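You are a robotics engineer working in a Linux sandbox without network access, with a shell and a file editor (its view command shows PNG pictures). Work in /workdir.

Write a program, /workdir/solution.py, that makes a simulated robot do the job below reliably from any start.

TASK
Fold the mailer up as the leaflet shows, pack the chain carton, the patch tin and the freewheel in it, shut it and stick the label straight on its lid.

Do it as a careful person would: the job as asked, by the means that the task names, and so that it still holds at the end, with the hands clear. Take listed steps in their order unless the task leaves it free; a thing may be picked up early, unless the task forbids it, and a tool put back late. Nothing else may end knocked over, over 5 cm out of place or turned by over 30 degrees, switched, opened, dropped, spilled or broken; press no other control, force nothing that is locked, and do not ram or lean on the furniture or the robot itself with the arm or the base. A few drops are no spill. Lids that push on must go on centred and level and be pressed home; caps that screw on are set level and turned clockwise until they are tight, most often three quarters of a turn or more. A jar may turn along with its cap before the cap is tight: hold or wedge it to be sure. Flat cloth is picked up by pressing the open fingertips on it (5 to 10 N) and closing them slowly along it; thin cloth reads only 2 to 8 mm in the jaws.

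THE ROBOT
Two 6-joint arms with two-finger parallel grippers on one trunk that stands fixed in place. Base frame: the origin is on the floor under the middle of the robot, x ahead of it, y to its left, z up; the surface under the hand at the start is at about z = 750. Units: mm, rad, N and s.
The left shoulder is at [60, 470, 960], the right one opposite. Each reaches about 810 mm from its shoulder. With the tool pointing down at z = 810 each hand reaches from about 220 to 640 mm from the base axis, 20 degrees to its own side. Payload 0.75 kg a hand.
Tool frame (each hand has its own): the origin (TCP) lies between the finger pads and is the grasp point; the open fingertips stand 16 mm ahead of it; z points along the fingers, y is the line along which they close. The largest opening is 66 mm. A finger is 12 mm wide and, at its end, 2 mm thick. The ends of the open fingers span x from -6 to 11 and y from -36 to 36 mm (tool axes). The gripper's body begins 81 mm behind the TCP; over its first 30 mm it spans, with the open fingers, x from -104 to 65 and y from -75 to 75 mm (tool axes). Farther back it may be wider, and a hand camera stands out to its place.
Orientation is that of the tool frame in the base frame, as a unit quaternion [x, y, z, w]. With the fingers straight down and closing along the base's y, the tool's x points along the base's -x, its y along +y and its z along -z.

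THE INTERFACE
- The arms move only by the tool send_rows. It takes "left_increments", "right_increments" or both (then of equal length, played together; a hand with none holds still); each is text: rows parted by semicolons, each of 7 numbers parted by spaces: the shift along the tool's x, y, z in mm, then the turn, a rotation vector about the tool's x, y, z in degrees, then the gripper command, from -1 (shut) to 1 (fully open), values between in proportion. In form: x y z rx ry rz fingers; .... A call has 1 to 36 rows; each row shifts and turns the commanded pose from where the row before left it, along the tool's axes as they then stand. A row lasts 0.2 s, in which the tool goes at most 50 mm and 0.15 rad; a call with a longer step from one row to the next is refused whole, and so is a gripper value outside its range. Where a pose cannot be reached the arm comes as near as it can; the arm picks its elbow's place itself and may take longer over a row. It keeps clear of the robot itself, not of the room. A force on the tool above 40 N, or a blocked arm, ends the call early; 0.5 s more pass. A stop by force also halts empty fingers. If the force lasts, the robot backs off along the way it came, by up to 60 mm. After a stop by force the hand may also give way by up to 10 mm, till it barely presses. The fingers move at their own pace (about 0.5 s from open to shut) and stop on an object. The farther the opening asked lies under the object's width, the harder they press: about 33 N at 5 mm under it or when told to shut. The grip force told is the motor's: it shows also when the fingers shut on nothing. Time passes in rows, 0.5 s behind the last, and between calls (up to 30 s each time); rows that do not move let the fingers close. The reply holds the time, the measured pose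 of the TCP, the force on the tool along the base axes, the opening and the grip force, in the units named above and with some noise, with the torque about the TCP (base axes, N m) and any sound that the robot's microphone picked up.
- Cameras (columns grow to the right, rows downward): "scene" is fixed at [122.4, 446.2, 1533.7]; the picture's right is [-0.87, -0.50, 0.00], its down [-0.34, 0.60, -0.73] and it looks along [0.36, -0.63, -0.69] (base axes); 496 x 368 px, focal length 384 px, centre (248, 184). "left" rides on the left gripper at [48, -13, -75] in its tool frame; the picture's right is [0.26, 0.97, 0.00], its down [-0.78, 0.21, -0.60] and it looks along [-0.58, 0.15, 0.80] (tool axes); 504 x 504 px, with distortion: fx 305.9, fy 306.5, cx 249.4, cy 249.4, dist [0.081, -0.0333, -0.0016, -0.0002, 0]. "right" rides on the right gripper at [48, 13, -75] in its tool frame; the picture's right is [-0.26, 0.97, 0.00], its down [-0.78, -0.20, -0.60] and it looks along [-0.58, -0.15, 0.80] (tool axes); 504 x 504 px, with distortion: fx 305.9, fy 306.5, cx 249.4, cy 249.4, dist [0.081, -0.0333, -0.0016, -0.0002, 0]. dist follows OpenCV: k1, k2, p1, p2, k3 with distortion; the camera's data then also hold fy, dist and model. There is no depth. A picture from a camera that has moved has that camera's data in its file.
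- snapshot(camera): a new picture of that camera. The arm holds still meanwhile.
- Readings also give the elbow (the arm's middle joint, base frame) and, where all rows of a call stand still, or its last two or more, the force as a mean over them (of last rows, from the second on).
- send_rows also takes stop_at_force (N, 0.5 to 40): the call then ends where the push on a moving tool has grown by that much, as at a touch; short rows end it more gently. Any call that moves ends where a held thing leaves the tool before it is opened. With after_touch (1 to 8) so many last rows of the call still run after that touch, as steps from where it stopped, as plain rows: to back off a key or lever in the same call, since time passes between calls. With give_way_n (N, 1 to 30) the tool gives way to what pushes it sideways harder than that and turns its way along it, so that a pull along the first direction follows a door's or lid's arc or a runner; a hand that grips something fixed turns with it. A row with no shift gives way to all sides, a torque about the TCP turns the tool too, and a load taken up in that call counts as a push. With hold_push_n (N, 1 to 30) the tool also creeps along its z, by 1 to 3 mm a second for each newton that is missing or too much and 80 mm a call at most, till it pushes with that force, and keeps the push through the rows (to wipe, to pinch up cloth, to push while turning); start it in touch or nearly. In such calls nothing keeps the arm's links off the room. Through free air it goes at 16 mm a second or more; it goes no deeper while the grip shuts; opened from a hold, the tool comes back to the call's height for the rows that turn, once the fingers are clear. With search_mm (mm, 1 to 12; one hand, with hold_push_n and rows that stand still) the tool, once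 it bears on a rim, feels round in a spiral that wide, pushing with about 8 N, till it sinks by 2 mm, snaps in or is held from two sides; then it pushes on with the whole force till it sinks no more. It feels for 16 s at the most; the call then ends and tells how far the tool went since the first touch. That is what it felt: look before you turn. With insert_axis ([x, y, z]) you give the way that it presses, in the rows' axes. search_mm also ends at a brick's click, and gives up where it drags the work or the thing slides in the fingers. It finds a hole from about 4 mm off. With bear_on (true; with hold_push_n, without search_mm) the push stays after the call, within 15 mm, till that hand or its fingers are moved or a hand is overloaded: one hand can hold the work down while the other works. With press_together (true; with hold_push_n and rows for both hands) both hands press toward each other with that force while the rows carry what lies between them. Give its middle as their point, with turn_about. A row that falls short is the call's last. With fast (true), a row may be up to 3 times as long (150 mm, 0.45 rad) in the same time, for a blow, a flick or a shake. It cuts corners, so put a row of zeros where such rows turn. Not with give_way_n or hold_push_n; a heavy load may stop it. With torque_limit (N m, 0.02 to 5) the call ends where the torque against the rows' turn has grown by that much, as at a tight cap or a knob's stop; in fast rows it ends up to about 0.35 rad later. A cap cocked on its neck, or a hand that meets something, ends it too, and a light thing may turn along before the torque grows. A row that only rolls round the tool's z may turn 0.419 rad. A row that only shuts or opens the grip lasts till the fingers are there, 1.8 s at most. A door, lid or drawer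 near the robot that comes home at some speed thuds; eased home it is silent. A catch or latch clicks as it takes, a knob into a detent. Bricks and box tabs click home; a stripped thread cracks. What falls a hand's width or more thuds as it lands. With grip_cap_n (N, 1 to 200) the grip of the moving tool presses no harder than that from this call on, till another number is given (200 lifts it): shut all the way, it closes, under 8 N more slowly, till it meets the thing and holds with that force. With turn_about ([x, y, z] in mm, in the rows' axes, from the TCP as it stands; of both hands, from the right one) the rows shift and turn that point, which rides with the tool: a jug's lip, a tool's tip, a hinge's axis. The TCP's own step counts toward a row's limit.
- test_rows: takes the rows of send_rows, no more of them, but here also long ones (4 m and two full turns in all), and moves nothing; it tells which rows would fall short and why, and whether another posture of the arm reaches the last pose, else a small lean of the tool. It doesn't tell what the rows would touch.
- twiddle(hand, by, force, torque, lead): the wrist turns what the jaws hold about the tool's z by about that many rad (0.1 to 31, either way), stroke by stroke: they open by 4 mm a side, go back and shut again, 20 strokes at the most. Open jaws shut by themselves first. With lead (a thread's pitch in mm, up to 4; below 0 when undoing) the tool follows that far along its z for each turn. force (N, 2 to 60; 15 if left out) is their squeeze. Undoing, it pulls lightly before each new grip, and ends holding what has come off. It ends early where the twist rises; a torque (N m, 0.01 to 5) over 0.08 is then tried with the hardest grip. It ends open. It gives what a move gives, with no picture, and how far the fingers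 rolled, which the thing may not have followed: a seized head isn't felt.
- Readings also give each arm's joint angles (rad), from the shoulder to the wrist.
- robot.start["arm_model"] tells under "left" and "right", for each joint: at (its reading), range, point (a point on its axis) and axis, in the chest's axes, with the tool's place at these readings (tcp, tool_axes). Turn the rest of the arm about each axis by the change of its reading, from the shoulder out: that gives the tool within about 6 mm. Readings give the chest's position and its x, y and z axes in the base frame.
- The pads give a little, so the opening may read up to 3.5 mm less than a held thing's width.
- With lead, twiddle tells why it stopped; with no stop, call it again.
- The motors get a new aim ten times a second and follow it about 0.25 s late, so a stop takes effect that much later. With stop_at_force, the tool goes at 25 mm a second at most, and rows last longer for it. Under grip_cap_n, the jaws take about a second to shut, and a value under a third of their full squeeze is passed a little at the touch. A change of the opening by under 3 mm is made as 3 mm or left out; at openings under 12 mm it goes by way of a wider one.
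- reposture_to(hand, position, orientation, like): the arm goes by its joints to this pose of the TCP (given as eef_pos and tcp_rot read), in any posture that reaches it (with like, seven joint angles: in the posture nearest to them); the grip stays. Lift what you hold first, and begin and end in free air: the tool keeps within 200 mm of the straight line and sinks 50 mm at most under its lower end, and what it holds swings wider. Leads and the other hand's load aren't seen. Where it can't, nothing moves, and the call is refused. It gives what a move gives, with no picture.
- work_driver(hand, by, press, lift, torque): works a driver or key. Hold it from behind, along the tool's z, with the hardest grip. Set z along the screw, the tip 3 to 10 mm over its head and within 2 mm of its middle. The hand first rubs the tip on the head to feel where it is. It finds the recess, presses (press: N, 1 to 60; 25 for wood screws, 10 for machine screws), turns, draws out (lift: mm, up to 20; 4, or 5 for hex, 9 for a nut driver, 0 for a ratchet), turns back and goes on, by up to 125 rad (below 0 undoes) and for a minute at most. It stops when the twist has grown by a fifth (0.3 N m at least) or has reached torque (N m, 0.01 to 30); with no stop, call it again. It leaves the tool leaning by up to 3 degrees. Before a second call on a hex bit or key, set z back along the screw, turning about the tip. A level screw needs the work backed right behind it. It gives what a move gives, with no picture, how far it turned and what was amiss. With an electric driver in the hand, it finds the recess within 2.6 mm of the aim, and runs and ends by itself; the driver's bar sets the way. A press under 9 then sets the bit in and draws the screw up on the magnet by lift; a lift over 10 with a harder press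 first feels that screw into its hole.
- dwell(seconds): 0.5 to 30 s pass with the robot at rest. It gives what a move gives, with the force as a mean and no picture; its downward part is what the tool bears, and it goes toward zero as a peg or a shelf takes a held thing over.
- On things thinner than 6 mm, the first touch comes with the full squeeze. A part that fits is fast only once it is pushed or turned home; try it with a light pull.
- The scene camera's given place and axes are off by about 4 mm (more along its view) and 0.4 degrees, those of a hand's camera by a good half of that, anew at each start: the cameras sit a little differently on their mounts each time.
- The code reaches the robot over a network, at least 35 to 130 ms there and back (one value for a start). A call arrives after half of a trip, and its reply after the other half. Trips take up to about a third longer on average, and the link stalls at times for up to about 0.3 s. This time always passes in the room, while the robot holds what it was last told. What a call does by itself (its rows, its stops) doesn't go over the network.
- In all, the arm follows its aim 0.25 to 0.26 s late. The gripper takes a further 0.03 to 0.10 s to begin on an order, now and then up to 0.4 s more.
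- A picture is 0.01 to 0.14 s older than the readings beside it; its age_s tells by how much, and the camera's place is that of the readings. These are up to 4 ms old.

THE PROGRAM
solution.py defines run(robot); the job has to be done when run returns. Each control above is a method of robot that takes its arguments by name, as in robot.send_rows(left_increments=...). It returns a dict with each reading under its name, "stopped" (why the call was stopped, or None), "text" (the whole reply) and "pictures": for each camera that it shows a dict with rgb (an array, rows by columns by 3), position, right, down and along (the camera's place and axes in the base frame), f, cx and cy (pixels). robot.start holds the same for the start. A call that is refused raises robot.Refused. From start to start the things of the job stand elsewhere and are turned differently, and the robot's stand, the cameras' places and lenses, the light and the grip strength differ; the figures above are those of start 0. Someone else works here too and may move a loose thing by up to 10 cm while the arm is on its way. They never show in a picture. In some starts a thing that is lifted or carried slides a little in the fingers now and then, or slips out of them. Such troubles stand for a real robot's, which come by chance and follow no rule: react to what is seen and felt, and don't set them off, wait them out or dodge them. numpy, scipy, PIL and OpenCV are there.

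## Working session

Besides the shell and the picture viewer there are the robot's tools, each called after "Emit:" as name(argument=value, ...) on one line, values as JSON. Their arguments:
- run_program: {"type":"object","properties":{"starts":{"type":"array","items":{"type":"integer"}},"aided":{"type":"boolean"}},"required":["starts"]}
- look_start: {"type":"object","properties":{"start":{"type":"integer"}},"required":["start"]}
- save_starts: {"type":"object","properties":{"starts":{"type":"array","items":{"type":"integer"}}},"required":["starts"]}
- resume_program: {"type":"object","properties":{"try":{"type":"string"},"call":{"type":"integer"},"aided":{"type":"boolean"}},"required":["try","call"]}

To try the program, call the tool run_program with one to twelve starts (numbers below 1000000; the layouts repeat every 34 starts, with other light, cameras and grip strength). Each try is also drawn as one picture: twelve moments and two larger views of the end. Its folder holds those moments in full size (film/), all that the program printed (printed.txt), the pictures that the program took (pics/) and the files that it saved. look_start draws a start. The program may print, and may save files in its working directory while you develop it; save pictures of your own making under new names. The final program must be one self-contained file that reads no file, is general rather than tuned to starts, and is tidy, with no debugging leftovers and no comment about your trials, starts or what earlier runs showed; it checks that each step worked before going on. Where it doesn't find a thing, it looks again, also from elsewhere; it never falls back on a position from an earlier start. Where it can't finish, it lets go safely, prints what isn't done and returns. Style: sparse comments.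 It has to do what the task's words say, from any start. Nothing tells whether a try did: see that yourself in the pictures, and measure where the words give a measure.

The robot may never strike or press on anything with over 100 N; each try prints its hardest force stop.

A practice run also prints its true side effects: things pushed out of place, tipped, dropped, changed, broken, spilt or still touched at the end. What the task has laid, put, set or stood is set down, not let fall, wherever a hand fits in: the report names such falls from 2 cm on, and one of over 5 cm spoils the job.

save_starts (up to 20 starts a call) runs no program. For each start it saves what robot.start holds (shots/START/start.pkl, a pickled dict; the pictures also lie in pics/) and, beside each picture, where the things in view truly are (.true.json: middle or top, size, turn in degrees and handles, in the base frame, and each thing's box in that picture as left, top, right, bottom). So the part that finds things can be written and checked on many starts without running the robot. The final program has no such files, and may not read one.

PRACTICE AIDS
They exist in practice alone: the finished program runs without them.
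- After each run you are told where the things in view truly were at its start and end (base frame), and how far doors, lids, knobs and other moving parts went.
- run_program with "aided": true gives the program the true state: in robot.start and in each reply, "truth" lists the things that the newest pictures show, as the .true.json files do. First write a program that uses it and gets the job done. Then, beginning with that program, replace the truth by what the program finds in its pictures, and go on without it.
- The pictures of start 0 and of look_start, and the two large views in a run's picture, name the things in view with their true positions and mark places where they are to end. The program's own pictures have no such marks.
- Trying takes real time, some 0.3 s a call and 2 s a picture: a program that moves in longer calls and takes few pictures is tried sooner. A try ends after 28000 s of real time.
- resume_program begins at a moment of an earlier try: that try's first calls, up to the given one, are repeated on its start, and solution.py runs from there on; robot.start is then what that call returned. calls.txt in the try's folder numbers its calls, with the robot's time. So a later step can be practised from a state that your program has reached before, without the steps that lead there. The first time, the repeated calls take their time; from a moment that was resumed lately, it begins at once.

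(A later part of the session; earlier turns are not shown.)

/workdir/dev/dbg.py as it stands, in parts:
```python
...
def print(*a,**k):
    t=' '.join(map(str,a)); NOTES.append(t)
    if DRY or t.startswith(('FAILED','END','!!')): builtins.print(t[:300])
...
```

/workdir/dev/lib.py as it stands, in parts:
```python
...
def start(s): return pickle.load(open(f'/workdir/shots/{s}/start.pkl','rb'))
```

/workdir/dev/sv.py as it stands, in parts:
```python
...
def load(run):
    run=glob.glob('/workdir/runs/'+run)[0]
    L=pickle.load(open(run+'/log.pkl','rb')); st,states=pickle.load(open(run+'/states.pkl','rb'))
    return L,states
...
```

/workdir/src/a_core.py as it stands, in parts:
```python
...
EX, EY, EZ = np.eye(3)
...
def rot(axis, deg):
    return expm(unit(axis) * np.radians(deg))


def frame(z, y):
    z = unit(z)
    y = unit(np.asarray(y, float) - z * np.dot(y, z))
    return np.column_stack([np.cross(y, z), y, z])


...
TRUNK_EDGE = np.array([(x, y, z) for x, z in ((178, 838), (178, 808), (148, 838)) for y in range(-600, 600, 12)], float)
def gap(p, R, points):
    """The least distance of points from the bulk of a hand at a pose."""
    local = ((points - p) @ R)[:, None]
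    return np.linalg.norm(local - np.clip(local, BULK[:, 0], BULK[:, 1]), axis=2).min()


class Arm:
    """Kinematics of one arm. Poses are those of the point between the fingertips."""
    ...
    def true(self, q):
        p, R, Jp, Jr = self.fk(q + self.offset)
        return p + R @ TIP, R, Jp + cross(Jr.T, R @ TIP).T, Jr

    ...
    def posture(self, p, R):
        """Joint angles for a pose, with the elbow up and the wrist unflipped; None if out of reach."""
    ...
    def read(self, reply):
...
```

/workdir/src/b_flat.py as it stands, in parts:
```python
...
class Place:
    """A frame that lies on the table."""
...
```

```bash
cd /workdir && cat src/h_pack.py dev/dbg.py dev/mk.py dev/e48.py dev/e44.py dev/e45.py dev/nt.sh dev/snap.py dev/senses.py
```

```text
# size; place in the mailer as u, v, z and turn; the grip's offset, height, width and lean
Item = namedtuple('Item', 'size spot grip')
ITEMS = {
    'patch tin': Item((70, 40, 17), (-32, 4, 0, 90), (0, 2, 40, 12)),
    'freewheel': Item((68, 68, 17), (40, 4, 0, 90), (25, 2, 17, 17)),
    'chain carton': Item((100, 52, 18), (0, -2, 17, 0), (0, 4, 52, 18))}
ITEM_VIEWS = (.58, .18, 1.7, .63, .52, 2.74), (.78, .49, 1.06, .15, 1.89, .42), (.24, .12, 1.47, .46, 1.97, .35)
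EASY_REACH = 545
BLANK_POINTS = np.vstack([MARKS, np.argwhere(PANEL_MAP[::20, ::20].T >= 0) * 20 - 310])


def footprint(name, place):
    half = np.array(ITEMS[name].size[:2]) / 2
    points = grid(*(np.linspace(-h, h, 9) for h in half)).reshape(-1, 2)
    if name == 'freewheel':
        points *= np.minimum(1, half[0] / (np.linalg.norm(points, axis=1, keepdims=True) + 1e-9))
    return place.flat(points, 0)


def clearance(name, place, obstacles):
    """How far a thing is from the nearest of some (points, margin)."""
    half, round_off = np.array(ITEMS[name].size[:2]) / 2, 34 * (name == 'freewheel')
    return min(np.linalg.norm(np.maximum(np.abs(place.local(points)[:, :2]) - half + round_off, 0), axis=1).min() - round_off - margin
               for points, margin in obstacles)


class Packer(Closer):
    def __init__(self, robot):
        super().__init__(robot)
        self.items, self.packed, self.left_edge = {}, [], None

    def survey(self):
        """Find the things that still lie on the table."""
        self.stand_by(-1, height=190)
        views, wanted = [], [name for name in ITEMS if name not in self.packed]
        for q in ITEM_VIEWS + FIRST_VIEWS['left']:
            self.swing(left=[q])
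            views.append(self.look('left'))
            if len(views) >= len(ITEM_VIEWS):
                found = {name: max((find_pattern(v, name, ITEMS[name].size[2], Place(440, 130, 0), 300) for v in views), key=lambda f: f[0])
                         for name in wanted}
                self.items = {name: place for name, (score, place) in found.items() if score > .7}
                if len(self.items) == len(wanted):
                    break
        return views

    def obstacles(self):
        return np.vstack([outline_points(self.box, self.folds), TRUNK_EDGE])

    def neighbours(self, name):
        return [(footprint(other, place), 22) for other, place in self.items.items() if other != name]

    def free_place(self, name, obstacles, on_the_way=None):
        """A place in easy reach and off the obstacles. With obstacles on the way, it is one that the thing can slide to."""
        now, best = self.items[name], (-np.inf, None)
        for x, y in grid(np.arange(300, 610, 8), np.arange(60, 380, 8)).reshape(-1, 2):
            out = vec(x, y) - self.arms['left'].points[0, :2]
            radial = np.arctan2(out[1], out[0])
            for yaw in now.xyt[2:] if on_the_way else (0, np.pi / 2, radial):
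                place = Place(x, y, yaw)
                points = footprint(name, place)
                reach = EASY_REACH + 45 * (1 if name == 'freewheel' else max(np.cos(2 * (yaw - radial)), 0))
                if np.linalg.norm(out) > reach or points[:, 0].min() < 275 or points[:, 1].max() > min(self.left_edge - 9, 320):
                    continue
                score = np.clip(clearance(name, place, obstacles), -8 if on_the_way else -99, 3) + points[:, 1].min() / 40 + x / 200
                score -= np.linalg.norm(place.origin - now.origin) / (25 if on_the_way else 400)
                if on_the_way and score > best[0]:
                    score += 3 * min(0, *(clearance(name, Place(*xyt), on_the_way) for xyt in np.linspace(now.xyt, place.xyt, 6)[1:]))
                best = max(best, (score, place), key=lambda b: b[0])
        return best[1]

    def slide(self, name, goal):
        """Draw a thing nearer with the shut fingers on its top."""
        now = self.items[name]
        grip = unit(goal.origin - now.origin) * (17 if name == 'freewheel' else 8) + ITEMS[name].size[2] * EZ
        a, b = now.origin + grip, goal.origin + grip
        self.reach(-1, (a + 25 * EZ, self.leaning(-1, a), 0), 70, self.obstacles())
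        self.do(-1, [(a,), (None, None, None, -7 * EZ)], 8)
        self.do(-1, [(p, self.leaning(-1, p)) for p in np.linspace(a, b, 5)[1:]], 10, rest=1)
        self.note('slid')
        self.do(-1, [(None, None, None, 0 * EZ), (b + 40 * EZ,)], 15)
        self.items[name] = goal

    def item_grip(self, name, place, flip, z=0):
        offset, height, _, lean = ITEMS[name].grip
        return place((0, offset, z + height)), place.R @ rot(EY, -lean) @ frame(-EZ, flip * EY)

    def choose_grip(self, name, goal, z):
        """The turns of the thing's and the goal's frames, and the hand's way round, that take the least joint motion."""
        arm, options = self.arms['left'], []
        turns = np.radians(np.arange(0, 360, 30 if name == 'freewheel' else 180))
        for flip in (1, -1):
            ends = []
            for place, level, tried in ((self.items[name], 0, turns), (goal, z, turns[:1] if z else turns)):
                ends.append([])
                for turn in tried:
                    p, R = self.item_grip(name, Place(*(place.xyt + [0, 0, turn])), flip, level)
                    q = [arm.posture(p + h * EZ, R) for h in (0, 100)]
                    room = min(gap(x, R, self.obstacles()) for x in (p, p + 35 * EZ, p - 70 * R[:, 2]))
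                    if q[0] is not None and q[1] is not None and room > 12:
                        ends[-1].append((turn, q[0]))
            options += [(np.abs(q0 - q1).sum() + 3 * abs(q0[3]) + abs(q1[3]), a, b, flip) for a, q0 in ends[0] for b, q1 in ends[1]]
        return min(options)[1:] if options else None

    def take(self, name, turn, flip):
        """Pick a thing up after a close look; False if it is not where it was seen or does not come along."""
        arm, top, width = self.arms['left'], ITEMS[name].size[2], ITEMS[name].grip[2]
        place = Place(*(self.items[name].xyt + [0, 0, turn]))
        p, R = self.item_grip(name, place, flip)
        self.reach(-1, (p - 70 * R[:, 2], R, 66), 110, self.obstacles())
        score, seen = find_pattern(self.look('left'), name, top, place, 30)
        if score < .7:
            return False
        change = (seen.xyt[2] - place.xyt[2] + np.pi / 2) % np.pi - np.pi / 2
        if abs(change) > .3:
            return False
        p, R = self.item_grip(name, Place(*seen.xyt[:2], place.xyt[2] + change), flip)
        self.go(15, left=[(p + 30 * EZ, R, min(width + 20, 66))])
        self.do(-1, [(p + 6 * EZ,), (p,), (None, None, None, -3 * EZ), (None, None, 0, 0 * EZ)], 8, rest=5)
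        self.note('gripped')
        if not self.holds(name) or arm.width > width + 5:
            self.do(-1, [(None, None, 66), (None,), (None,), (p + 40 * EZ,)], 10)
            return False
        self.do(-1, [(p + 15 * EZ,)], 8, rest=2)
        return self.holds(name)

    def holds(self, name):
        return self.arms['left'].width > ITEMS[name].grip[2] - 11

    def put(self, name, p, rise):
        held = self.holds(name)
        if held:
            self.do(-1, [(p + 8 * EZ,), (p,), (None, None, None, -3 * EZ)], 8, rest=1)
            self.note('down')
            held = self.holds(name)
            self.do(-1, [(None, None, ITEMS[name].grip[2] + 8, 0 * EZ), (None,), (None,), (p + rise * EZ,)], 15)
        return held

    def park(self, name, goal):
        grip = self.choose_grip(name, goal, 0)
        if not grip or not self.take(name, grip[0], grip[2]):
            return False
        p, R = self.item_grip(name, Place(*(goal.xyt + [0, 0, grip[1]])), grip[2])
        self.reach(-1, (p + 32 * EZ, R, 0), 32, self.obstacles())
        return self.put(name, p, 40)

    def clear_table(self, spot):
        """Take the things out of the room that the folding needs."""
        flat = [(self.box.flat(BLANK_POINTS, 0), 6)]
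        needed = flat + [(spot.flat(BLANK_POINTS, 0), 12), (spot.flat(vec((-150, 84), (-150, -84), (-232, 0)), 0), 24)]
        for attempt in range(10):
            missing = [name for name in ITEMS if name not in self.items]
            if missing:
                raise Failed('the %s is not to be seen' % missing[0])
            in_the_way = [name for name, place in self.items.items() if clearance(name, place, needed) < -4]
            if not in_the_way:
                return
            name = min(in_the_way, key=lambda n: self.from_shoulder(-1, self.items[n].origin))
            goal = self.free_place(name, needed + self.neighbours(name))
            if clearance(name, goal, needed + self.neighbours(name)) < -3:
                name = min((n for n in ITEMS if n != name), key=lambda n: footprint(n, self.items[n])[:, 1].min() + 999 * (n in in_the_way))
                goal = self.free_place(name, needed + self.neighbours(name))
            others = self.neighbours(name)
            if not self.choose_grip(name, goal, 0):
                self.slide(name, self.free_place(name, needed + others, flat + others))
            elif self.park(name, goal) and in_the_way != [name]:
                self.items[name] = goal
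                continue
            self.survey()
        raise Failed('the table is not cleared')

    def pack(self, name):
        u, v, z, turn = ITEMS[name].spot
        goal = Place(*self.box((u, v, 0))[:2], self.box.xyt[2] + np.radians(turn))
        grip = self.choose_grip(name, goal, z + CARD)
        if not grip:
            others = self.neighbours(name) + [(self.box.flat(grid(*[np.linspace(-1, 1, 12)] * 2).reshape(-1, 2) * [94, 58], 0), 40)]
            self.slide(name, self.free_place(name, others, others))
            return False
        if not self.take(name, grip[0], grip[2]):
            return False
        p, R = self.item_grip(name, goal, grip[2], z + CARD)
        beside = self.at(-1, 235, -20, 35)
        self.reach(-1, (beside, R, 0), 35, self.obstacles())
        self.go(20, left=[(self.at(-1, 190, -15, 85),), (p + (82 - z) * EZ,)])
        self.note('over')
        done = self.put(name, p, 82 - z)
        self.do(-1, [(self.at(-1, 190, -30, 100),)], 25)
        return done


import pickle, base64, copy, re
CHECK=False
np.set_printoptions(suppress=True, precision=1, linewidth=220)
RESUME=None
import builtins
NOTES=[]
def print(*a,**k):
    t=' '.join(map(str,a)); NOTES.append(t)
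    if DRY or t.startswith(('FAILED','END','!!')): builtins.print(t[:300])
DRY=False; QUIET=(); PEEK=()
def pk(v): return ('P',v.xyt) if isinstance(v,Place) else {k:pk(x) for k,x in v.items()} if isinstance(v,dict) else v
def unpk(v): return Place(*v[1]) if isinstance(v,tuple) and len(v)==2 and isinstance(v[0],str) and v[0]=='P' else {k:unpk(x) for k,x in v.items()} if isinstance(v,dict) else v
class Log:
    def __init__(s, robot):
        s.r=robot; s.start=robot.start; s.Refused=robot.Refused; s.T={}; s.n=0; s.states={}; s.b=None; s.V={}; s.log=[]
        if RESUME: s.n=RESUME['n']; s.start=RESUME['start']; s.T=RESUME['T']
        s.see(robot.start); s.log.append((s.n,'start',{},robot.start))
    def see(s,r):
        for t in r.get('truth',[]): s.T[t['name']]=t
        s.fresh={t['name'] for t in r.get('truth',[])}
    def __getattr__(s, n):
        def f(**k):
            if n=='send_rows' and CHECK:
                t=s.r.test_rows(**{a:v for a,v in k.items() if a.endswith('increments')})['text']; s.n+=1
                if 'every row' not in t: print('!!',s.n+1,re.sub(r'(row \d+), [\d, ]*',r'\1.. ',t)[:170])
            r=getattr(s.r,n)(**k); s.n+=1; s.log.append((s.n,n,k,r if n=='snapshot' else {a:v for a,v in r.items() if a!='pictures'})); s.see(r); s.keep(); return r
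        return f
    def keep(s):
        if s.b: s.states[s.n]=copy.deepcopy(dict(arms={h:vars(a) for h,a in s.b.arms.items()},V=s.V,T=s.T,mem={k:pk(v) for k,v in vars(s.b).items() if k not in ('robot','reply','arms','views')}))
    def save(s):
        st=dict(s.start); st['pictures']={c:{k:v for k,v in p.items() if k!='rgb'} for c,p in st['pictures'].items()}
        open('notes.txt','w').write('\n'.join(NOTES)+'\n')
        pickle.dump(s.log,open('log.pkl','wb')); pickle.dump((st,s.states),open('states.pkl','wb'))
    def place(s):
        m=s.T['mailer']; return Place(m['centre'][0],m['centre'][1],np.radians(m['yaw']))
    def angles(s):
        ab=lambda n:''.join(w[0] for w in n.split()[1:]).upper()
        m=s.T['mailer']
        return '[%d %d %d y%d t%d] '%(*m['centre'],m['yaw'],m['tilt'])+' '.join('%s%d'%(ab(n),round(t['now'])) for n,t in sorted(s.T.items()) if 'now' in t and abs(t['now'])>1.5 and n in s.fresh)
def side(b,s='right'):
    T=b.robot.T; a=[T['mailer %s %s'%(s,x)]['now'] for x in ('outer wall','wall top','inner wall')]; c=np.cumsum(a)
    print('   tab u%.1f z%.1f'%(93.3+cosd(c)@[63,6.8,64.3],1.3+sind(c)@[63,6.8,64.3]))
def say(b,place,tag='',hands=HANDS):
    o='%d %s'%(b.robot.n,tag)
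    for h in hands:
        a=b.arms[h]; o+=' %s %s e%s F%s w%.0f'%(h[0],place.local(a.pose[0]),(a.pose[0]-a.aim[0])@place.R,np.round(a.force@place.R).astype(int),a.width)
    print(o,b.robot.angles() if 'mailer' in b.robot.T else '',' '.join(l[:70] for l in b.reply['text'].split('\n') if not l.startswith(('left','right','chest','clock'))))
def guarded(f):
    def run(robot):
        raw=robot.start; robot=Log(robot); b=robot.b=Dev(robot)
        if RESUME:
            for h,a in b.arms.items(): vars(a).update({k:v for k,v in RESUME['arms'][h].items() if k!='eye'})
            robot.V=RESUME['V']; vars(b).update(unpk(RESUME.get('mem',{})))
            if 'left_eef_pos' in raw: b.update(raw)
        try: f(b,robot,robot.V)
        except Failed as e:
            import traceback; print('FAILED',robot.n,e,[f.name for f in traceback.extract_tb(e.__traceback__)][2:5])
        finally: print('END',robot.n,b.reply['clock'],robot.angles() if 'mailer' in robot.T else ''); robot.save()
    return run
NAMES={n:('mailer '+{'front':'front wall','back':'back wall','lid':'lid','flap':'tuck flap'}.get(n,n.replace('outer','outer wall').replace('inner','inner wall').replace('top','wall top').replace('wing','lid wing'))) for n in PANELS if n!='base'}
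AB={n:''.join(w[0] for w in n.split()).upper() if ' ' in n else {'front':'F','back':'B','lid':'LID','flap':'FLAP'}.get(n) for n in PANELS}
AB.update({h+' '+e+' ear':h[0].upper()+e[0].upper() for h in HANDS for e in ('front','back')})
class Dev(Job):
    last='left'
    def note(s,tag,hands=None):
        s.robot.keep()
        if not DRY and (tag not in QUIET):
            if tag in PEEK: s.look(s.last)
            say(s,s.box,tag,[h for h in HANDS if h==s.last] if hands is None else hands)
            if tag in ('squeezed','low','push') and 'mailer' in s.robot.T: side(s,s.last)
    def do(s,side,*a,**k):
        s.last=HAND[side]; Folder.do(s,side,*a,**k)
    def roll_side(s,x):
        if DRY: s.folds.update({HAND[x]+' '+n:0 for n in ('outer','top','inner')})
        Job.roll_side(s,x)
        if DRY: s.clicks=2
    def gauge(s,*a):
        Job.gauge(s,*a)
        if 'mailer' in s.robot.T:
            s.robot.V['d']=s.box.xyt-s.robot.place().xyt; print('cal',s.robot.V['d']*[1,1,57.3],np.abs(s.misfit).max(1))
    def survey(s):
        v=Job.survey(s); print(s.robot.n,'survey',{n[:5]:(*p.xyt[:2].astype(int).tolist(),int(p.xyt[2]*57.3)) for n,p in s.items.items()}); return v
    def sense(s,*sides,height=150):
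        s.stand_by(*sides,height=height)
        if DRY: return
        for x in sides: s.look(HAND[x])
        s.robot.V.setdefault('senses',[]).append((s.robot.n,len(sides),s.box.xyt,dict(s.folds)))
        s.look('scene'); s.box=here(s)
        for n,t in NAMES.items():
            if t in s.robot.fresh: s.folds[n]=s.robot.T[t]['now']
        s.note('== t%d'%s.reply['clock'],[])
def here(b):
    t=b.robot.place().xyt; return Place(*(t+b.robot.V.get('d',0)))
def item(b,n):
    t=b.robot.T[n]; return Place(*t['centre'][:2],np.radians(t['yaw']))
def inbox(b):
    for n in ITEMS:
        t=b.robot.T[n]; print('  ',n,b.box.local(vec(*t['centre'])),t['yaw']+90,t['tilt'],n in b.robot.fresh)
TRAY={'front':90,'back':90,**{h+' '+n:a for h in HANDS for n,a in (('outer',90),('top',86),('inner',94),('front ear',90),('back ear',90))}}
import sys,glob,pickle,base64,py_compile,zlib
# mk.py exp.py [run call]
s=''.join(open(f).read() for f in sorted(glob.glob('/workdir/src/*.py')))+open('/workdir/dev/dbg.py').read()
if len(sys.argv)>2:
    run=glob.glob('/workdir/runs/'+(sys.argv[2] if '_' in sys.argv[2] else '%03d_*'%int(sys.argv[2])))[0]; n=int(sys.argv[3])
    st,states=pickle.load(open(run+'/states.pkl','rb'))
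    R=dict(states[n],n=n,start=st)
    s=s.replace('RESUME=None','import zlib\nRESUME=pickle.loads(zlib.decompress(base64.b64decode(%r)))'%base64.b64encode(zlib.compress(pickle.dumps(R))))
    print(run.split('/')[-1],n)
s+=open(sys.argv[1]).read()
open('/workdir/solution.py','w').write(s); py_compile.compile('/workdir/solution.py',doraise=True)
QUIET=()
@guarded
def run(b,robot,V):
    b.prepare()
    b.fold_ends()
    b.fold_sides()
    b.pack_all()
    b.shut()
def lab(b,tag):
    t=b.robot.T['label']; print(tag,t['centre'],t['yaw'],t['tilt'],t['foot_top_z'],'label' in b.robot.fresh,b.robot.T['label feeder']['centre'])
@guarded
def run(b,robot,V):
    t=robot.T['label']; pl=Place(*t['centre'][:2],np.radians(t['yaw']+90))
    b.hop(150,left=(*b.aim_camera('left',b.at(1,0,-20,90),vec(0,-1,-.35),210,vec(1,0,0)),66))
    p,R=b.label_grip(pl,35,0,0,76)
    b.reach(1,(p-40*R[:,2],R,30),150); b.do(1,[(p,)],8,rest=1); b.look('right')
    b.do(1,[(None,None,0)],rest=4); b.note('pinch'); b.look('right'); lab(b,'pinched')
    for x,z in ((4,96),(18,120),(30,160)):
        b.do(1,[b.label_grip(pl,40,0,x,z)],5,rest=1); b.note('peel'); b.look('right'); lab(b,'peel')
    goal=Place(*b.at(1,12,0,0)[:2],b.box.xyt[2]+np.pi/2)
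    b.reach(1,(*b.label_grip(goal,35,0,0,150),0),160); b.look('left'); b.look('right'); lab(b,'over'); b.note('over')
def lab(b,tag):
    t=b.robot.T['label']; print(tag,b.box.local(vec(*t['centre'])),t['yaw'],t['tilt'],t['foot_top_z'],'label' in b.robot.fresh,{k:v for k,v in t.items() if k not in ('name','centre','yaw','tilt','foot_top_z','size','box')})
@guarded
def run(b,robot,V):
    goal=Place(*b.at(1,12,2,0)[:2],b.box.xyt[2]+np.pi/2); L=75
    def pose(a,r): return b.label_grip(goal,35,0,31+42.5-r*cosd(a),63.5+r*sind(a))
    p,R=pose(40,L)
    b.go(15,right=[(p+10*EZ,R)])
    for a,r in ((40,L),(30,L-1),(18,L-2),(4,L-1)):
        b.do(1,[pose(a,r)],3,rest=1); b.note('lay'); b.look('left'); lab(b,'lay')
    RL=b.tool(-1,40,12,94)
    b.reach(-1,(b.at(1,12,22,80),RL,0),120)
    b.do(-1,[(b.at(1,12,22,64),),(None,None,None,-6*EZ)],5,rest=1); b.note('press'); b.look('right'); lab(b,'press')
    b.do(1,[(None,None,12)],rest=2); b.look('right')
    p,R=b.arms['right'].aim
    b.do(1,[(p+b.towards(1,0,-16,1),),(p+b.towards(1,0,-26,14),)],4); b.look('right'); b.note('out'); lab(b,'out')
    b.stand_by(1)
    b.do(-1,[(b.at(1,12,-36,64),)],6); b.note('wiped')
    b.do(-1,[(None,None,None,0*EZ),(b.at(1,12,-36,90),)],10); b.look('left'); lab(b,'done')
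# nt.sh run from to [pattern]: notes, shortened
awk -v a=$2 -v b=$3 '$1+0>=a && $1+0<=b' /workdir/runs/$1*/notes.txt | sed -E 's/  +/ /g; s/\[ /[/g; s/\. / /g' | grep -E "${4:-.}" | cut -c1-190
# snap.py scale run:call ... : snapshots (the first at or after that call) side by side
import sys,glob,pickle,cv2,numpy as np
k=float(sys.argv[1]); ims=[]; C={}
for a in sys.argv[2:]:
    r,c=a.split(':')[:2]; r=glob.glob('/workdir/runs/'+r)[0]
    if r not in C: C[r]=pickle.load(open(r+'/log.pkl','rb'))
    n,_,kw,rep=next(x for x in C[r] if x[0]>=int(c) and x[1]=='snapshot'); im=rep['pictures'][kw['camera']]['rgb'][...,::-1]
    im=np.pad(im,((0,504-im.shape[0]),(0,504-im.shape[1]),(0,0))); im=(255*(im/255.)**.75).astype(np.uint8); ims.append(im); print(n,kw['camera'],end='; ')
c=min(len(ims),3 if len(ims)!=4 else 2)
while len(ims)%c: ims.append(ims[0]*0)
im=np.vstack([np.hstack(ims[i:i+c]) for i in range(0,len(ims),c)])
cv2.imwrite('/workdir/tmp/m.png',cv2.resize(im,None,fx=k,fy=k,interpolation=cv2.INTER_CUBIC if k>1 else cv2.INTER_AREA))
exec(open('/workdir/dev/sv.py').read())
import os
def senses(run):
    """(call, views, prior place, prior folds, true place, true folds)"""
    L,states=load(run); S=states[max(states)]; out=[]
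    st=pickle.load(open(glob.glob('/workdir/runs/'+run)[0]+'/states.pkl','rb'))[0]
    st['pictures']={c:dict(p,rgb=np.zeros((2,2,3))) for c,p in st['pictures'].items()}
    class R0: start=st
    b=Bot(R0); views={}
    for h,a in b.arms.items(): a.offset,a.mount=S['arms'][h]['offset'],S['arms'][h]['mount']
    for n,name,k,r in L:
        if 'left_eef_pos' in r: b.update(r)
        if name=='snapshot': views[n]=View(r['pictures'][k['camera']],b.arms.get(k['camera']))
    for n,c,xyt,folds in S['V'].get('senses',[]):
        if n+1 in views and n-c+1 in views and n+1 in states:
            m=states[n+1]['mem']; out.append((n,[views[i] for i in range(n-c+1,n+1)],Place(*xyt),folds,Place(*m['box'][1]),m['folds'],views[n+1]))
    return out
def overlay(view,place,folds,col=(0,0,255),im=None):
    if im is None: im=np.ascontiguousarray((255*(view.pic['rgb'][...,::-1]/255.)**.75).astype(np.uint8))
    P,_,seen=visible_edges(view.pose[0],place,folds,list(PANELS))
    for x in project(view.pic,P[seen],view.pose): cv2.circle(im,tuple(np.round(x*16).astype(int)),14,col,-1,cv2.LINE_AA,4)
    return im
def sheet(ims,c=3,k=1):
    while len(ims)%c: ims.append(ims[0]*0)
    cv2.imwrite('/workdir/tmp/m.png',cv2.resize(np.vstack([np.hstack(ims[i:i+c]) for i in range(0,len(ims),c)]),None,fx=k,fy=k,interpolation=cv2.INTER_AREA))
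```

```bash
cd /workdir && ls -t tmp | head -50; ls runs | tail -12; ls runs/094*; python - <<'E'
import json
d=json.load(open('shots/0/pics/000_scene.true.json')) if __import__('os').path.exists('shots/0/pics/000_scene.true.json') else None
import glob; print(glob.glob('shots/0/*/*'))
for t in (d if isinstance(d,list) else d.get('things',[])):
    if 'now' not in t: print(t)
E
```

```text
m.png
t8.py
t7.py
t6.py
t5.py
t4.py
t3.py
t2.py
t1.py
mask.png
top2.py
lay.py
a.py
top.py
o1
b.py
D.pkl
poses.pkl
m2.png
leaf.png
scenes2.png
scenes1.png
scenes0.png
087_start12
087_start19
087_start26
087_start31
087_start7
088_start26
089_start26
090_start26
091_start26
092_start26
093_start26
094_start26
calls.txt
film
film.png
log.pkl
notes.txt
pics
printed.txt
solution.py
states.pkl
['shots/0/pics/000_scene.png', 'shots/0/pics/000_left.json', 'shots/0/pics/000_left.png', 'shots/0/pics/000_scene.json', 'shots/0/pics/000_scene.true.json', 'shots/0/pics/000_right.true.json', 'shots/0/pics/000_right.png', 'shots/0/pics/000_left.true.json', 'shots/0/pics/000_right.json']
{'name': 'mailer', 'centre': [432.0, -256.0, 751.0], 'size': [186.0, 113.0, 3.0], 'yaw': -90.0, 'tilt': 0, 'foot_top_z': [750.0, 753.0], 'box': [239, 173, 281, 229]}
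{'name': 'chain carton', 'centre': [341.0, 152.0, 759.0], 'size': [100.0, 52.0, 18.0], 'yaw': -83.0, 'tilt': 0, 'foot_top_z': [750.0, 768.0], 'box': [201, 308, 245, 365]}
{'name': 'mailer inside', 'top': [436.0, -256.0, 753.0], 'size': [142.0, 86.0], 'yaw': -90.0}
{'name': 'patch tin', 'centre': [535.0, 88.0, 758.0], 'size': [70.0, 40.0, 17.0], 'yaw': 38.0, 'tilt': 0, 'foot_top_z': [750.0, 767.0], 'box': [152, 262, 183, 283]}
{'name': 'freewheel', 'centre': [519.0, -24.0, 758.0], 'size': [68.0, 68.0, 17.0], 'yaw': 11.0, 'tilt': 0, 'foot_top_z': [750.0, 767.0], 'box': [187, 232, 215, 255]}
{'name': 'label', 'centre': [598.0, -476.0, 825.0], 'size': [60.0, 85.0, 0.0], 'yaw': -91.0, 'tilt': 0, 'foot_top_z': [824.0, 826.0], 'box': [244, 114, 273, 131]}
```

View /workdir/start0/pics/000_scene.png

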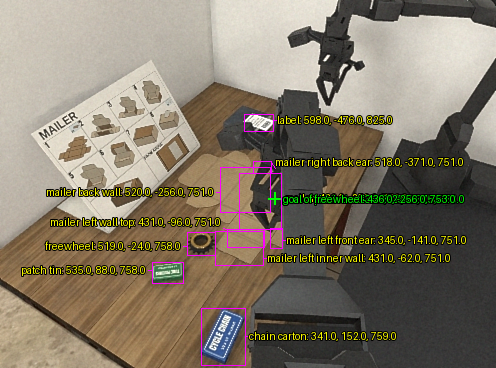

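View /workdir/tmp/leaf.png

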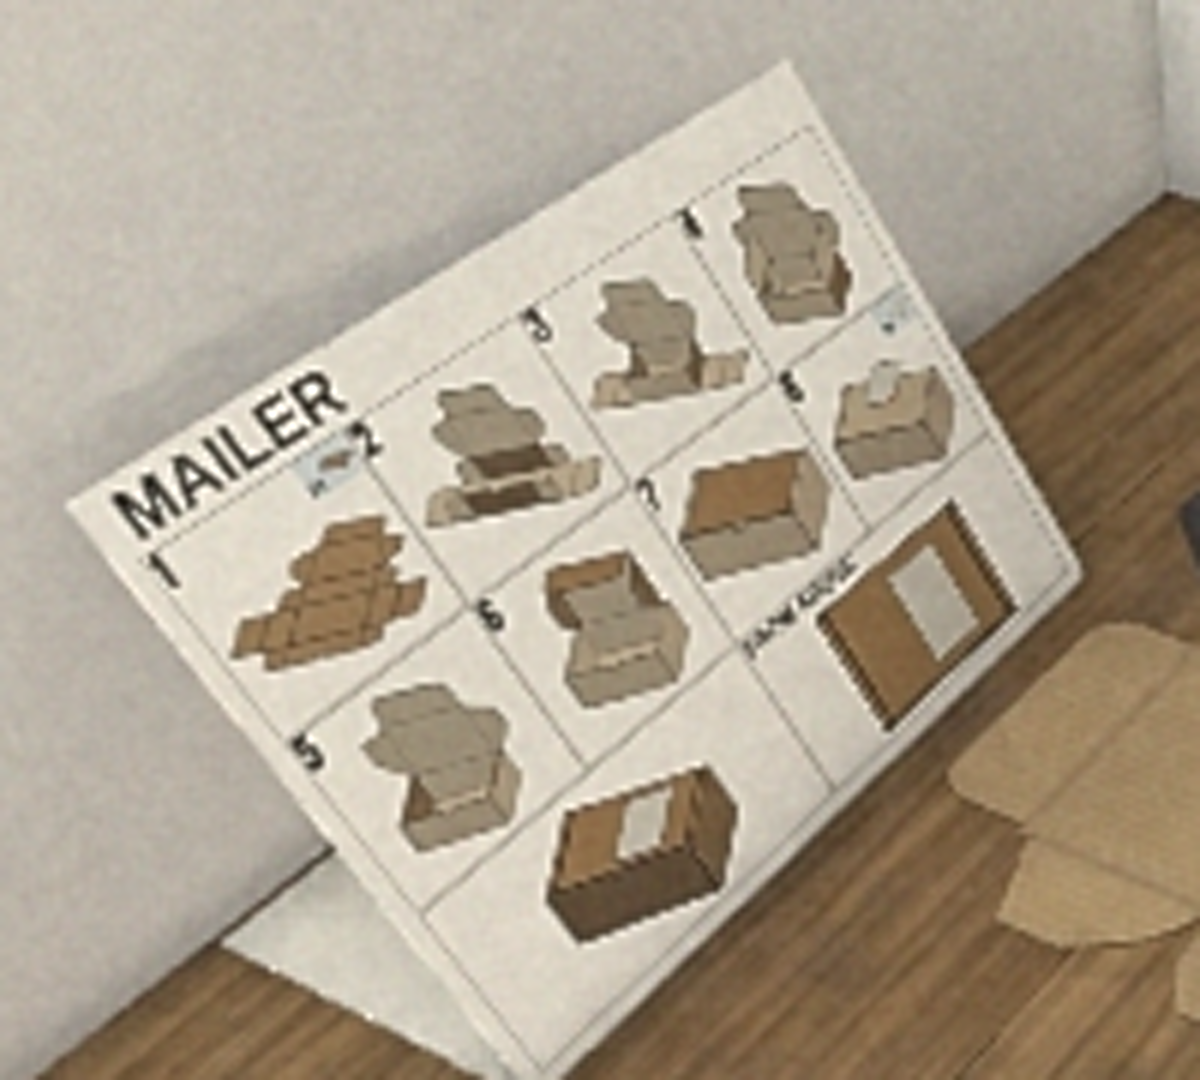

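```bash
cd /workdir && cat dev/lib.py dev/sv.py dev/dry.py dev/e47.py; cat > tmp/t9.py <<'E'
exec(open('/workdir/dev/lib.py').read())
import json,glob,pickle
for s in range(34):
    st=pickle.load(open('shots/%d/start.pkl'%s,'rb'))
    T={}
    for f in glob.glob('shots/%d/pics/*.true.json'%s):
        d=json.load(open(f))
        for t in (d if isinstance(d,list) else d['things']): T[t['name']]=t
    if 'label' not in T: print(s,'no label'); continue
    t=T['label']; pl=Place(*t['centre'][:2],np.radians(t['yaw']+90))
    arm=Arm('right',st)
    o=''
    for pitch in (25,35,45,55):
        ok=[]
        for slant in range(-60,61,15):
            good=True
            for x,z,back in ((0,76,40),(0,76,0),(4,96,0),(30,160,0)):
                R=pl.R@rot(EY,pitch)@rot(EZ,slant)@frame(EX,EZ); p=pl((x-34,0,z))-back*R[:,2]
                q=arm.posture(p,R)
                if q is None or gap(p,R,TRUNK_EDGE)<10: good=False
            ok.append('#' if good else '.')
        o+=' %d:'%pitch+''.join(ok)
    print(s,t['centre'],t['yaw']+90,o,T.get('label feeder',{}).get('size'))
print(arm.limits)
E
python tmp/t9.py
```

```text
import pickle,glob,sys
src=''.join(open(f).read() for f in sorted(glob.glob('/workdir/src/*.py')))
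exec(compile(src,'src','exec'))
np.set_printoptions(suppress=True, precision=2, linewidth=220)
def start(s): return pickle.load(open(f'/workdir/shots/{s}/start.pkl','rb'))
exec(open('/workdir/dev/lib.py').read())
def load(run):
    run=glob.glob('/workdir/runs/'+run)[0]
    L=pickle.load(open(run+'/log.pkl','rb')); st,states=pickle.load(open(run+'/states.pkl','rb'))
    return L,states
def survey(run):
    L,states=load(run); S=states[max(states)]
    class R0: start=L[0][3]
    b=Bot(R0); T={}
    for h,a in b.arms.items(): a.offset,a.mount=S['arms'][h]['offset'],S['arms'][h]['mount']
    views=[]
    for n,name,k,r in L:
        for t in r.get('truth',[]): T[t['name']]=t
        if 'left_eef_pos' in r: b.update(r)
        if name=='snapshot': views.append(View(r['pictures'][k['camera']],b.arms.get(k['camera'])))
    return b,views,T
# kinematic dry run of solution.py: reach, slab, table and hand-hand clearance
import sys,io,contextlib,traceback
g={}; exec(open('/workdir/dev/geo.py').read(),g)
s={'__name__':'sol'}; exec(compile(open('/workdir/solution.py').read(),'/workdir/solution.py','exec'),s); np=s['np']
seen={}
def play(self,paths,options=None):
    where=[f.lineno for f in traceback.extract_stack() if f.filename.endswith('solution.py') and f.name not in ('move','go','swing','hop','do','reach')][-1]
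    stack=[f.name for f in traceback.extract_stack()]; where=(where,[f.lineno for f in traceback.extract_stack() if f.name=='run'][-1])
    for i in range(max(map(len,paths.values()))):
        for h,p in paths.items():
            a=self.arms[h]; q,a.opening,a.push=p[min(i,len(p)-1)]; a.goal=a.q=q.copy(); a.width=max(a.opening,2.6)
        o=g['clear'](getattr(self,'box',None) or g['Place'](2000,0,0),self.folds,**{h:(*a.pose,a.opening) for h,a in self.arms.items()})
        for k,d in o.items():
            if (k[1]=='table' or k[1] in g['PANELS']) and ((k[0][2]=='f' and (k[1]=='table' or 'reach' not in stack or k[0][0] not in [h[0] for h in paths] or i<9)) or d>(1 if k[0][2]=='f' else 6)): continue
            if ':' in k[1] and d>12: continue
            seen.setdefault(where,{})[k]=min(d,seen.get(where,{}).get(k,99))
    return None
s['Bot'].play=play; s['DRY']=s['Place'](float(sys.argv[2]),float(sys.argv[3]),np.radians(float(sys.argv[4]) if len(sys.argv)>4 else -90)) if len(sys.argv)>3 else True; s['Log'].save=lambda self:None
S=g['start'](int(sys.argv[1]) if len(sys.argv)>1 else 19)
import json,glob
for f in glob.glob('/workdir/shots/%d/pics/*scene.true.json'%(int(sys.argv[1]) if len(sys.argv)>1 else 19)):
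    t=json.load(open(f)); TR=t if isinstance(t,list) else [v for v in t.values() if isinstance(v,list)][0]
if not s['RESUME']: S['truth']=TR
class Fake:
    start=dict(S); Refused=Exception
    def __getattr__(self,n): return lambda **k: dict(S)
if s['RESUME']: Fake.start={'pictures':{}}; s['RESUME']['start']['pictures']=S['pictures']
s['Bot'].update=lambda self,r:None
buf=io.StringIO()
try:
  with contextlib.redirect_stdout(buf): s['run'](Fake())
except Exception as e: print('EXC',repr(e),traceback.extract_tb(e.__traceback__)[-1][1:3])
for l in buf.getvalue().split('\n'):
    if 'FAILED' in l or 'DRY' in l: print(l)
L=open('/workdir/solution.py').read().split('\n')
done=set()
for w,o in seen.items():
  key=g['fmt'](dict(sorted(o.items(),key=lambda x:x[1])[:3]))
  if key not in done: done.add(key); print('DRY',L[w[1]-1].strip()[:28],'|',L[w[0]-1].strip()[:34],'->',g['fmt'](dict(sorted(o.items(),key=lambda x:x[1])[:3])))
@guarded
def run(b,robot,V):
    b.box=DRY; b.arms['left'].goal=vec(*PARK); b.arms['right'].goal=vec(*PARK)
    b.fold_ends()
    b.fold_sides()
    b.shut()
0 [598.0, -476.0, 825.0] -1.0  25:####.#### 35:.###.#### 45:...#.#### 55:######### None
1 [508.0, -374.0, 825.0] 10.0  25:####.#### 35:####.#### 45:...#.#### 55:....##### None
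2 [531.0, -399.0, 825.0] -28.0  25:######### 35:.#####.## 45:.....#.## 55:.....#### None
3 [481.0, -437.0, 825.0] -37.0  25:######### 35:######### 45:..####### 55:.....#.## None
4 [544.0, -439.0, 825.0] -27.0  25:######.## 35:.#####.## 45:......### 55:.....#### None
5 [386.0, -462.0, 825.0] -10.0  25:####..### 35:#####..## 45:###..#### 55:..#..#### [120.0, 118.0, 75.0]
6 [401.0, -515.0, 825.0] -9.0  25:####.#### 35:####.#### 45:###..#### 55:..#.##### None
7 [458.0, -502.0, 825.0] -33.0  25:######.## 35:######### 45:.######## 55:....##### None
8 [340.0, -441.0, 825.0] -17.0  25:##....... 35:##....... 45:####..... 55:#...#.... None
9 [492.0, -417.0, 825.0] -34.0  25:######### 35:######### 45:..####### 55:....##.## None
10 [541.0, -463.0, 825.0] 31.0  25:##.###### 35:##.###### 45:######### 55:#..###### None
11 [430.0, -452.0, 825.0] 29.0  25:.######## 35:######### 45:######### 55:.######## None
12 [311.0, -612.0, 825.0] 20.0  25:.....#### 35:....##### 45:...###### 55:...###### None
13 [590.0, -471.0, 825.0] 33.0  25:##.#####. 35:##.#####. 45:...#####. 55:...#####. None
14 [473.0, -450.0, 825.0] 3.0  25:####.#### 35:####.#### 45:.....#### 55:....##### None
15 [529.0, -491.0, 825.0] -32.0  25:######.## 35:.######## 45:.....#### 55:......### None
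16 [512.0, -478.0, 825.0] 35.0  25:######### 35:######### 45:##.###### 55:.######## None
17 [442.0, -330.0, 825.0] -33.0  25:#######.. 35:#######.# 45:#######.# 55:.....#### None
18 [474.0, -525.0, 825.0] 10.0  25:###.##### 35:###.##### 45:##..##### 55:.#.###### None
19 no label
20 [453.0, -517.0, 825.0] -36.0  25:######.## 35:######### 45:.######## 55:...###### None
21 [374.0, -526.0, 825.0] -29.0  25:####..... 35:#####.... 45:####..#.. 55:...#.###. None
22 [428.0, -481.0, 825.0] 18.0  25:######### 35:######### 45:##..##### 55:.#.###### None
23 [588.0, -486.0, 825.0] 12.0  25:###.##### 35:######### 45:..####### 55:..####### None
24 [397.0, -486.0, 825.0] 14.0  25:.##.##### 35:###.##### 45:##..##### 55:.######## None
25 [488.0, -413.0, 825.0] 6.0  25:####.#### 35:####.#### 45:.....#### 55:.....#### None
26 [509.0, -356.0, 825.0] -22.0  25:######### 35:.#####.## 45:....##.## 55:.....#### None
27 [454.0, -467.0, 825.0] 26.0  25:######### 35:######### 45:######### 55:.######## None
28 [433.0, -515.0, 825.0] 19.0  25:######### 35:######### 45:######### 55:.######## None
29 [535.0, -447.0, 825.0] 12.0  25:######### 35:######### 45:...###### 55:...###### None
30 [482.0, -358.0, 825.0] 12.0  25:####.#### 35:####.#### 45:....##### 55:....##### None
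31 [443.0, -397.0, 825.0] -4.0  25:#####.### 35:#####.### 45:##...#### 55:.....#### None
32 [387.0, -493.0, 825.0] -10.0  25:####..### 35:######.## 45:###.##### 55:..#..#### [120.0, 118.0, 75.0]
33 [536.0, -489.0, 825.0] -25.0  25:######### 35:.######## 45:.....#### 55:.....#### None
[[-3.05  3.05]
 [-1.82  1.22]
 [ 0.03  3.11]
 [-3.05  3.05]
 [-1.83  2.2 ]
 [-3.05  3.05]]
```

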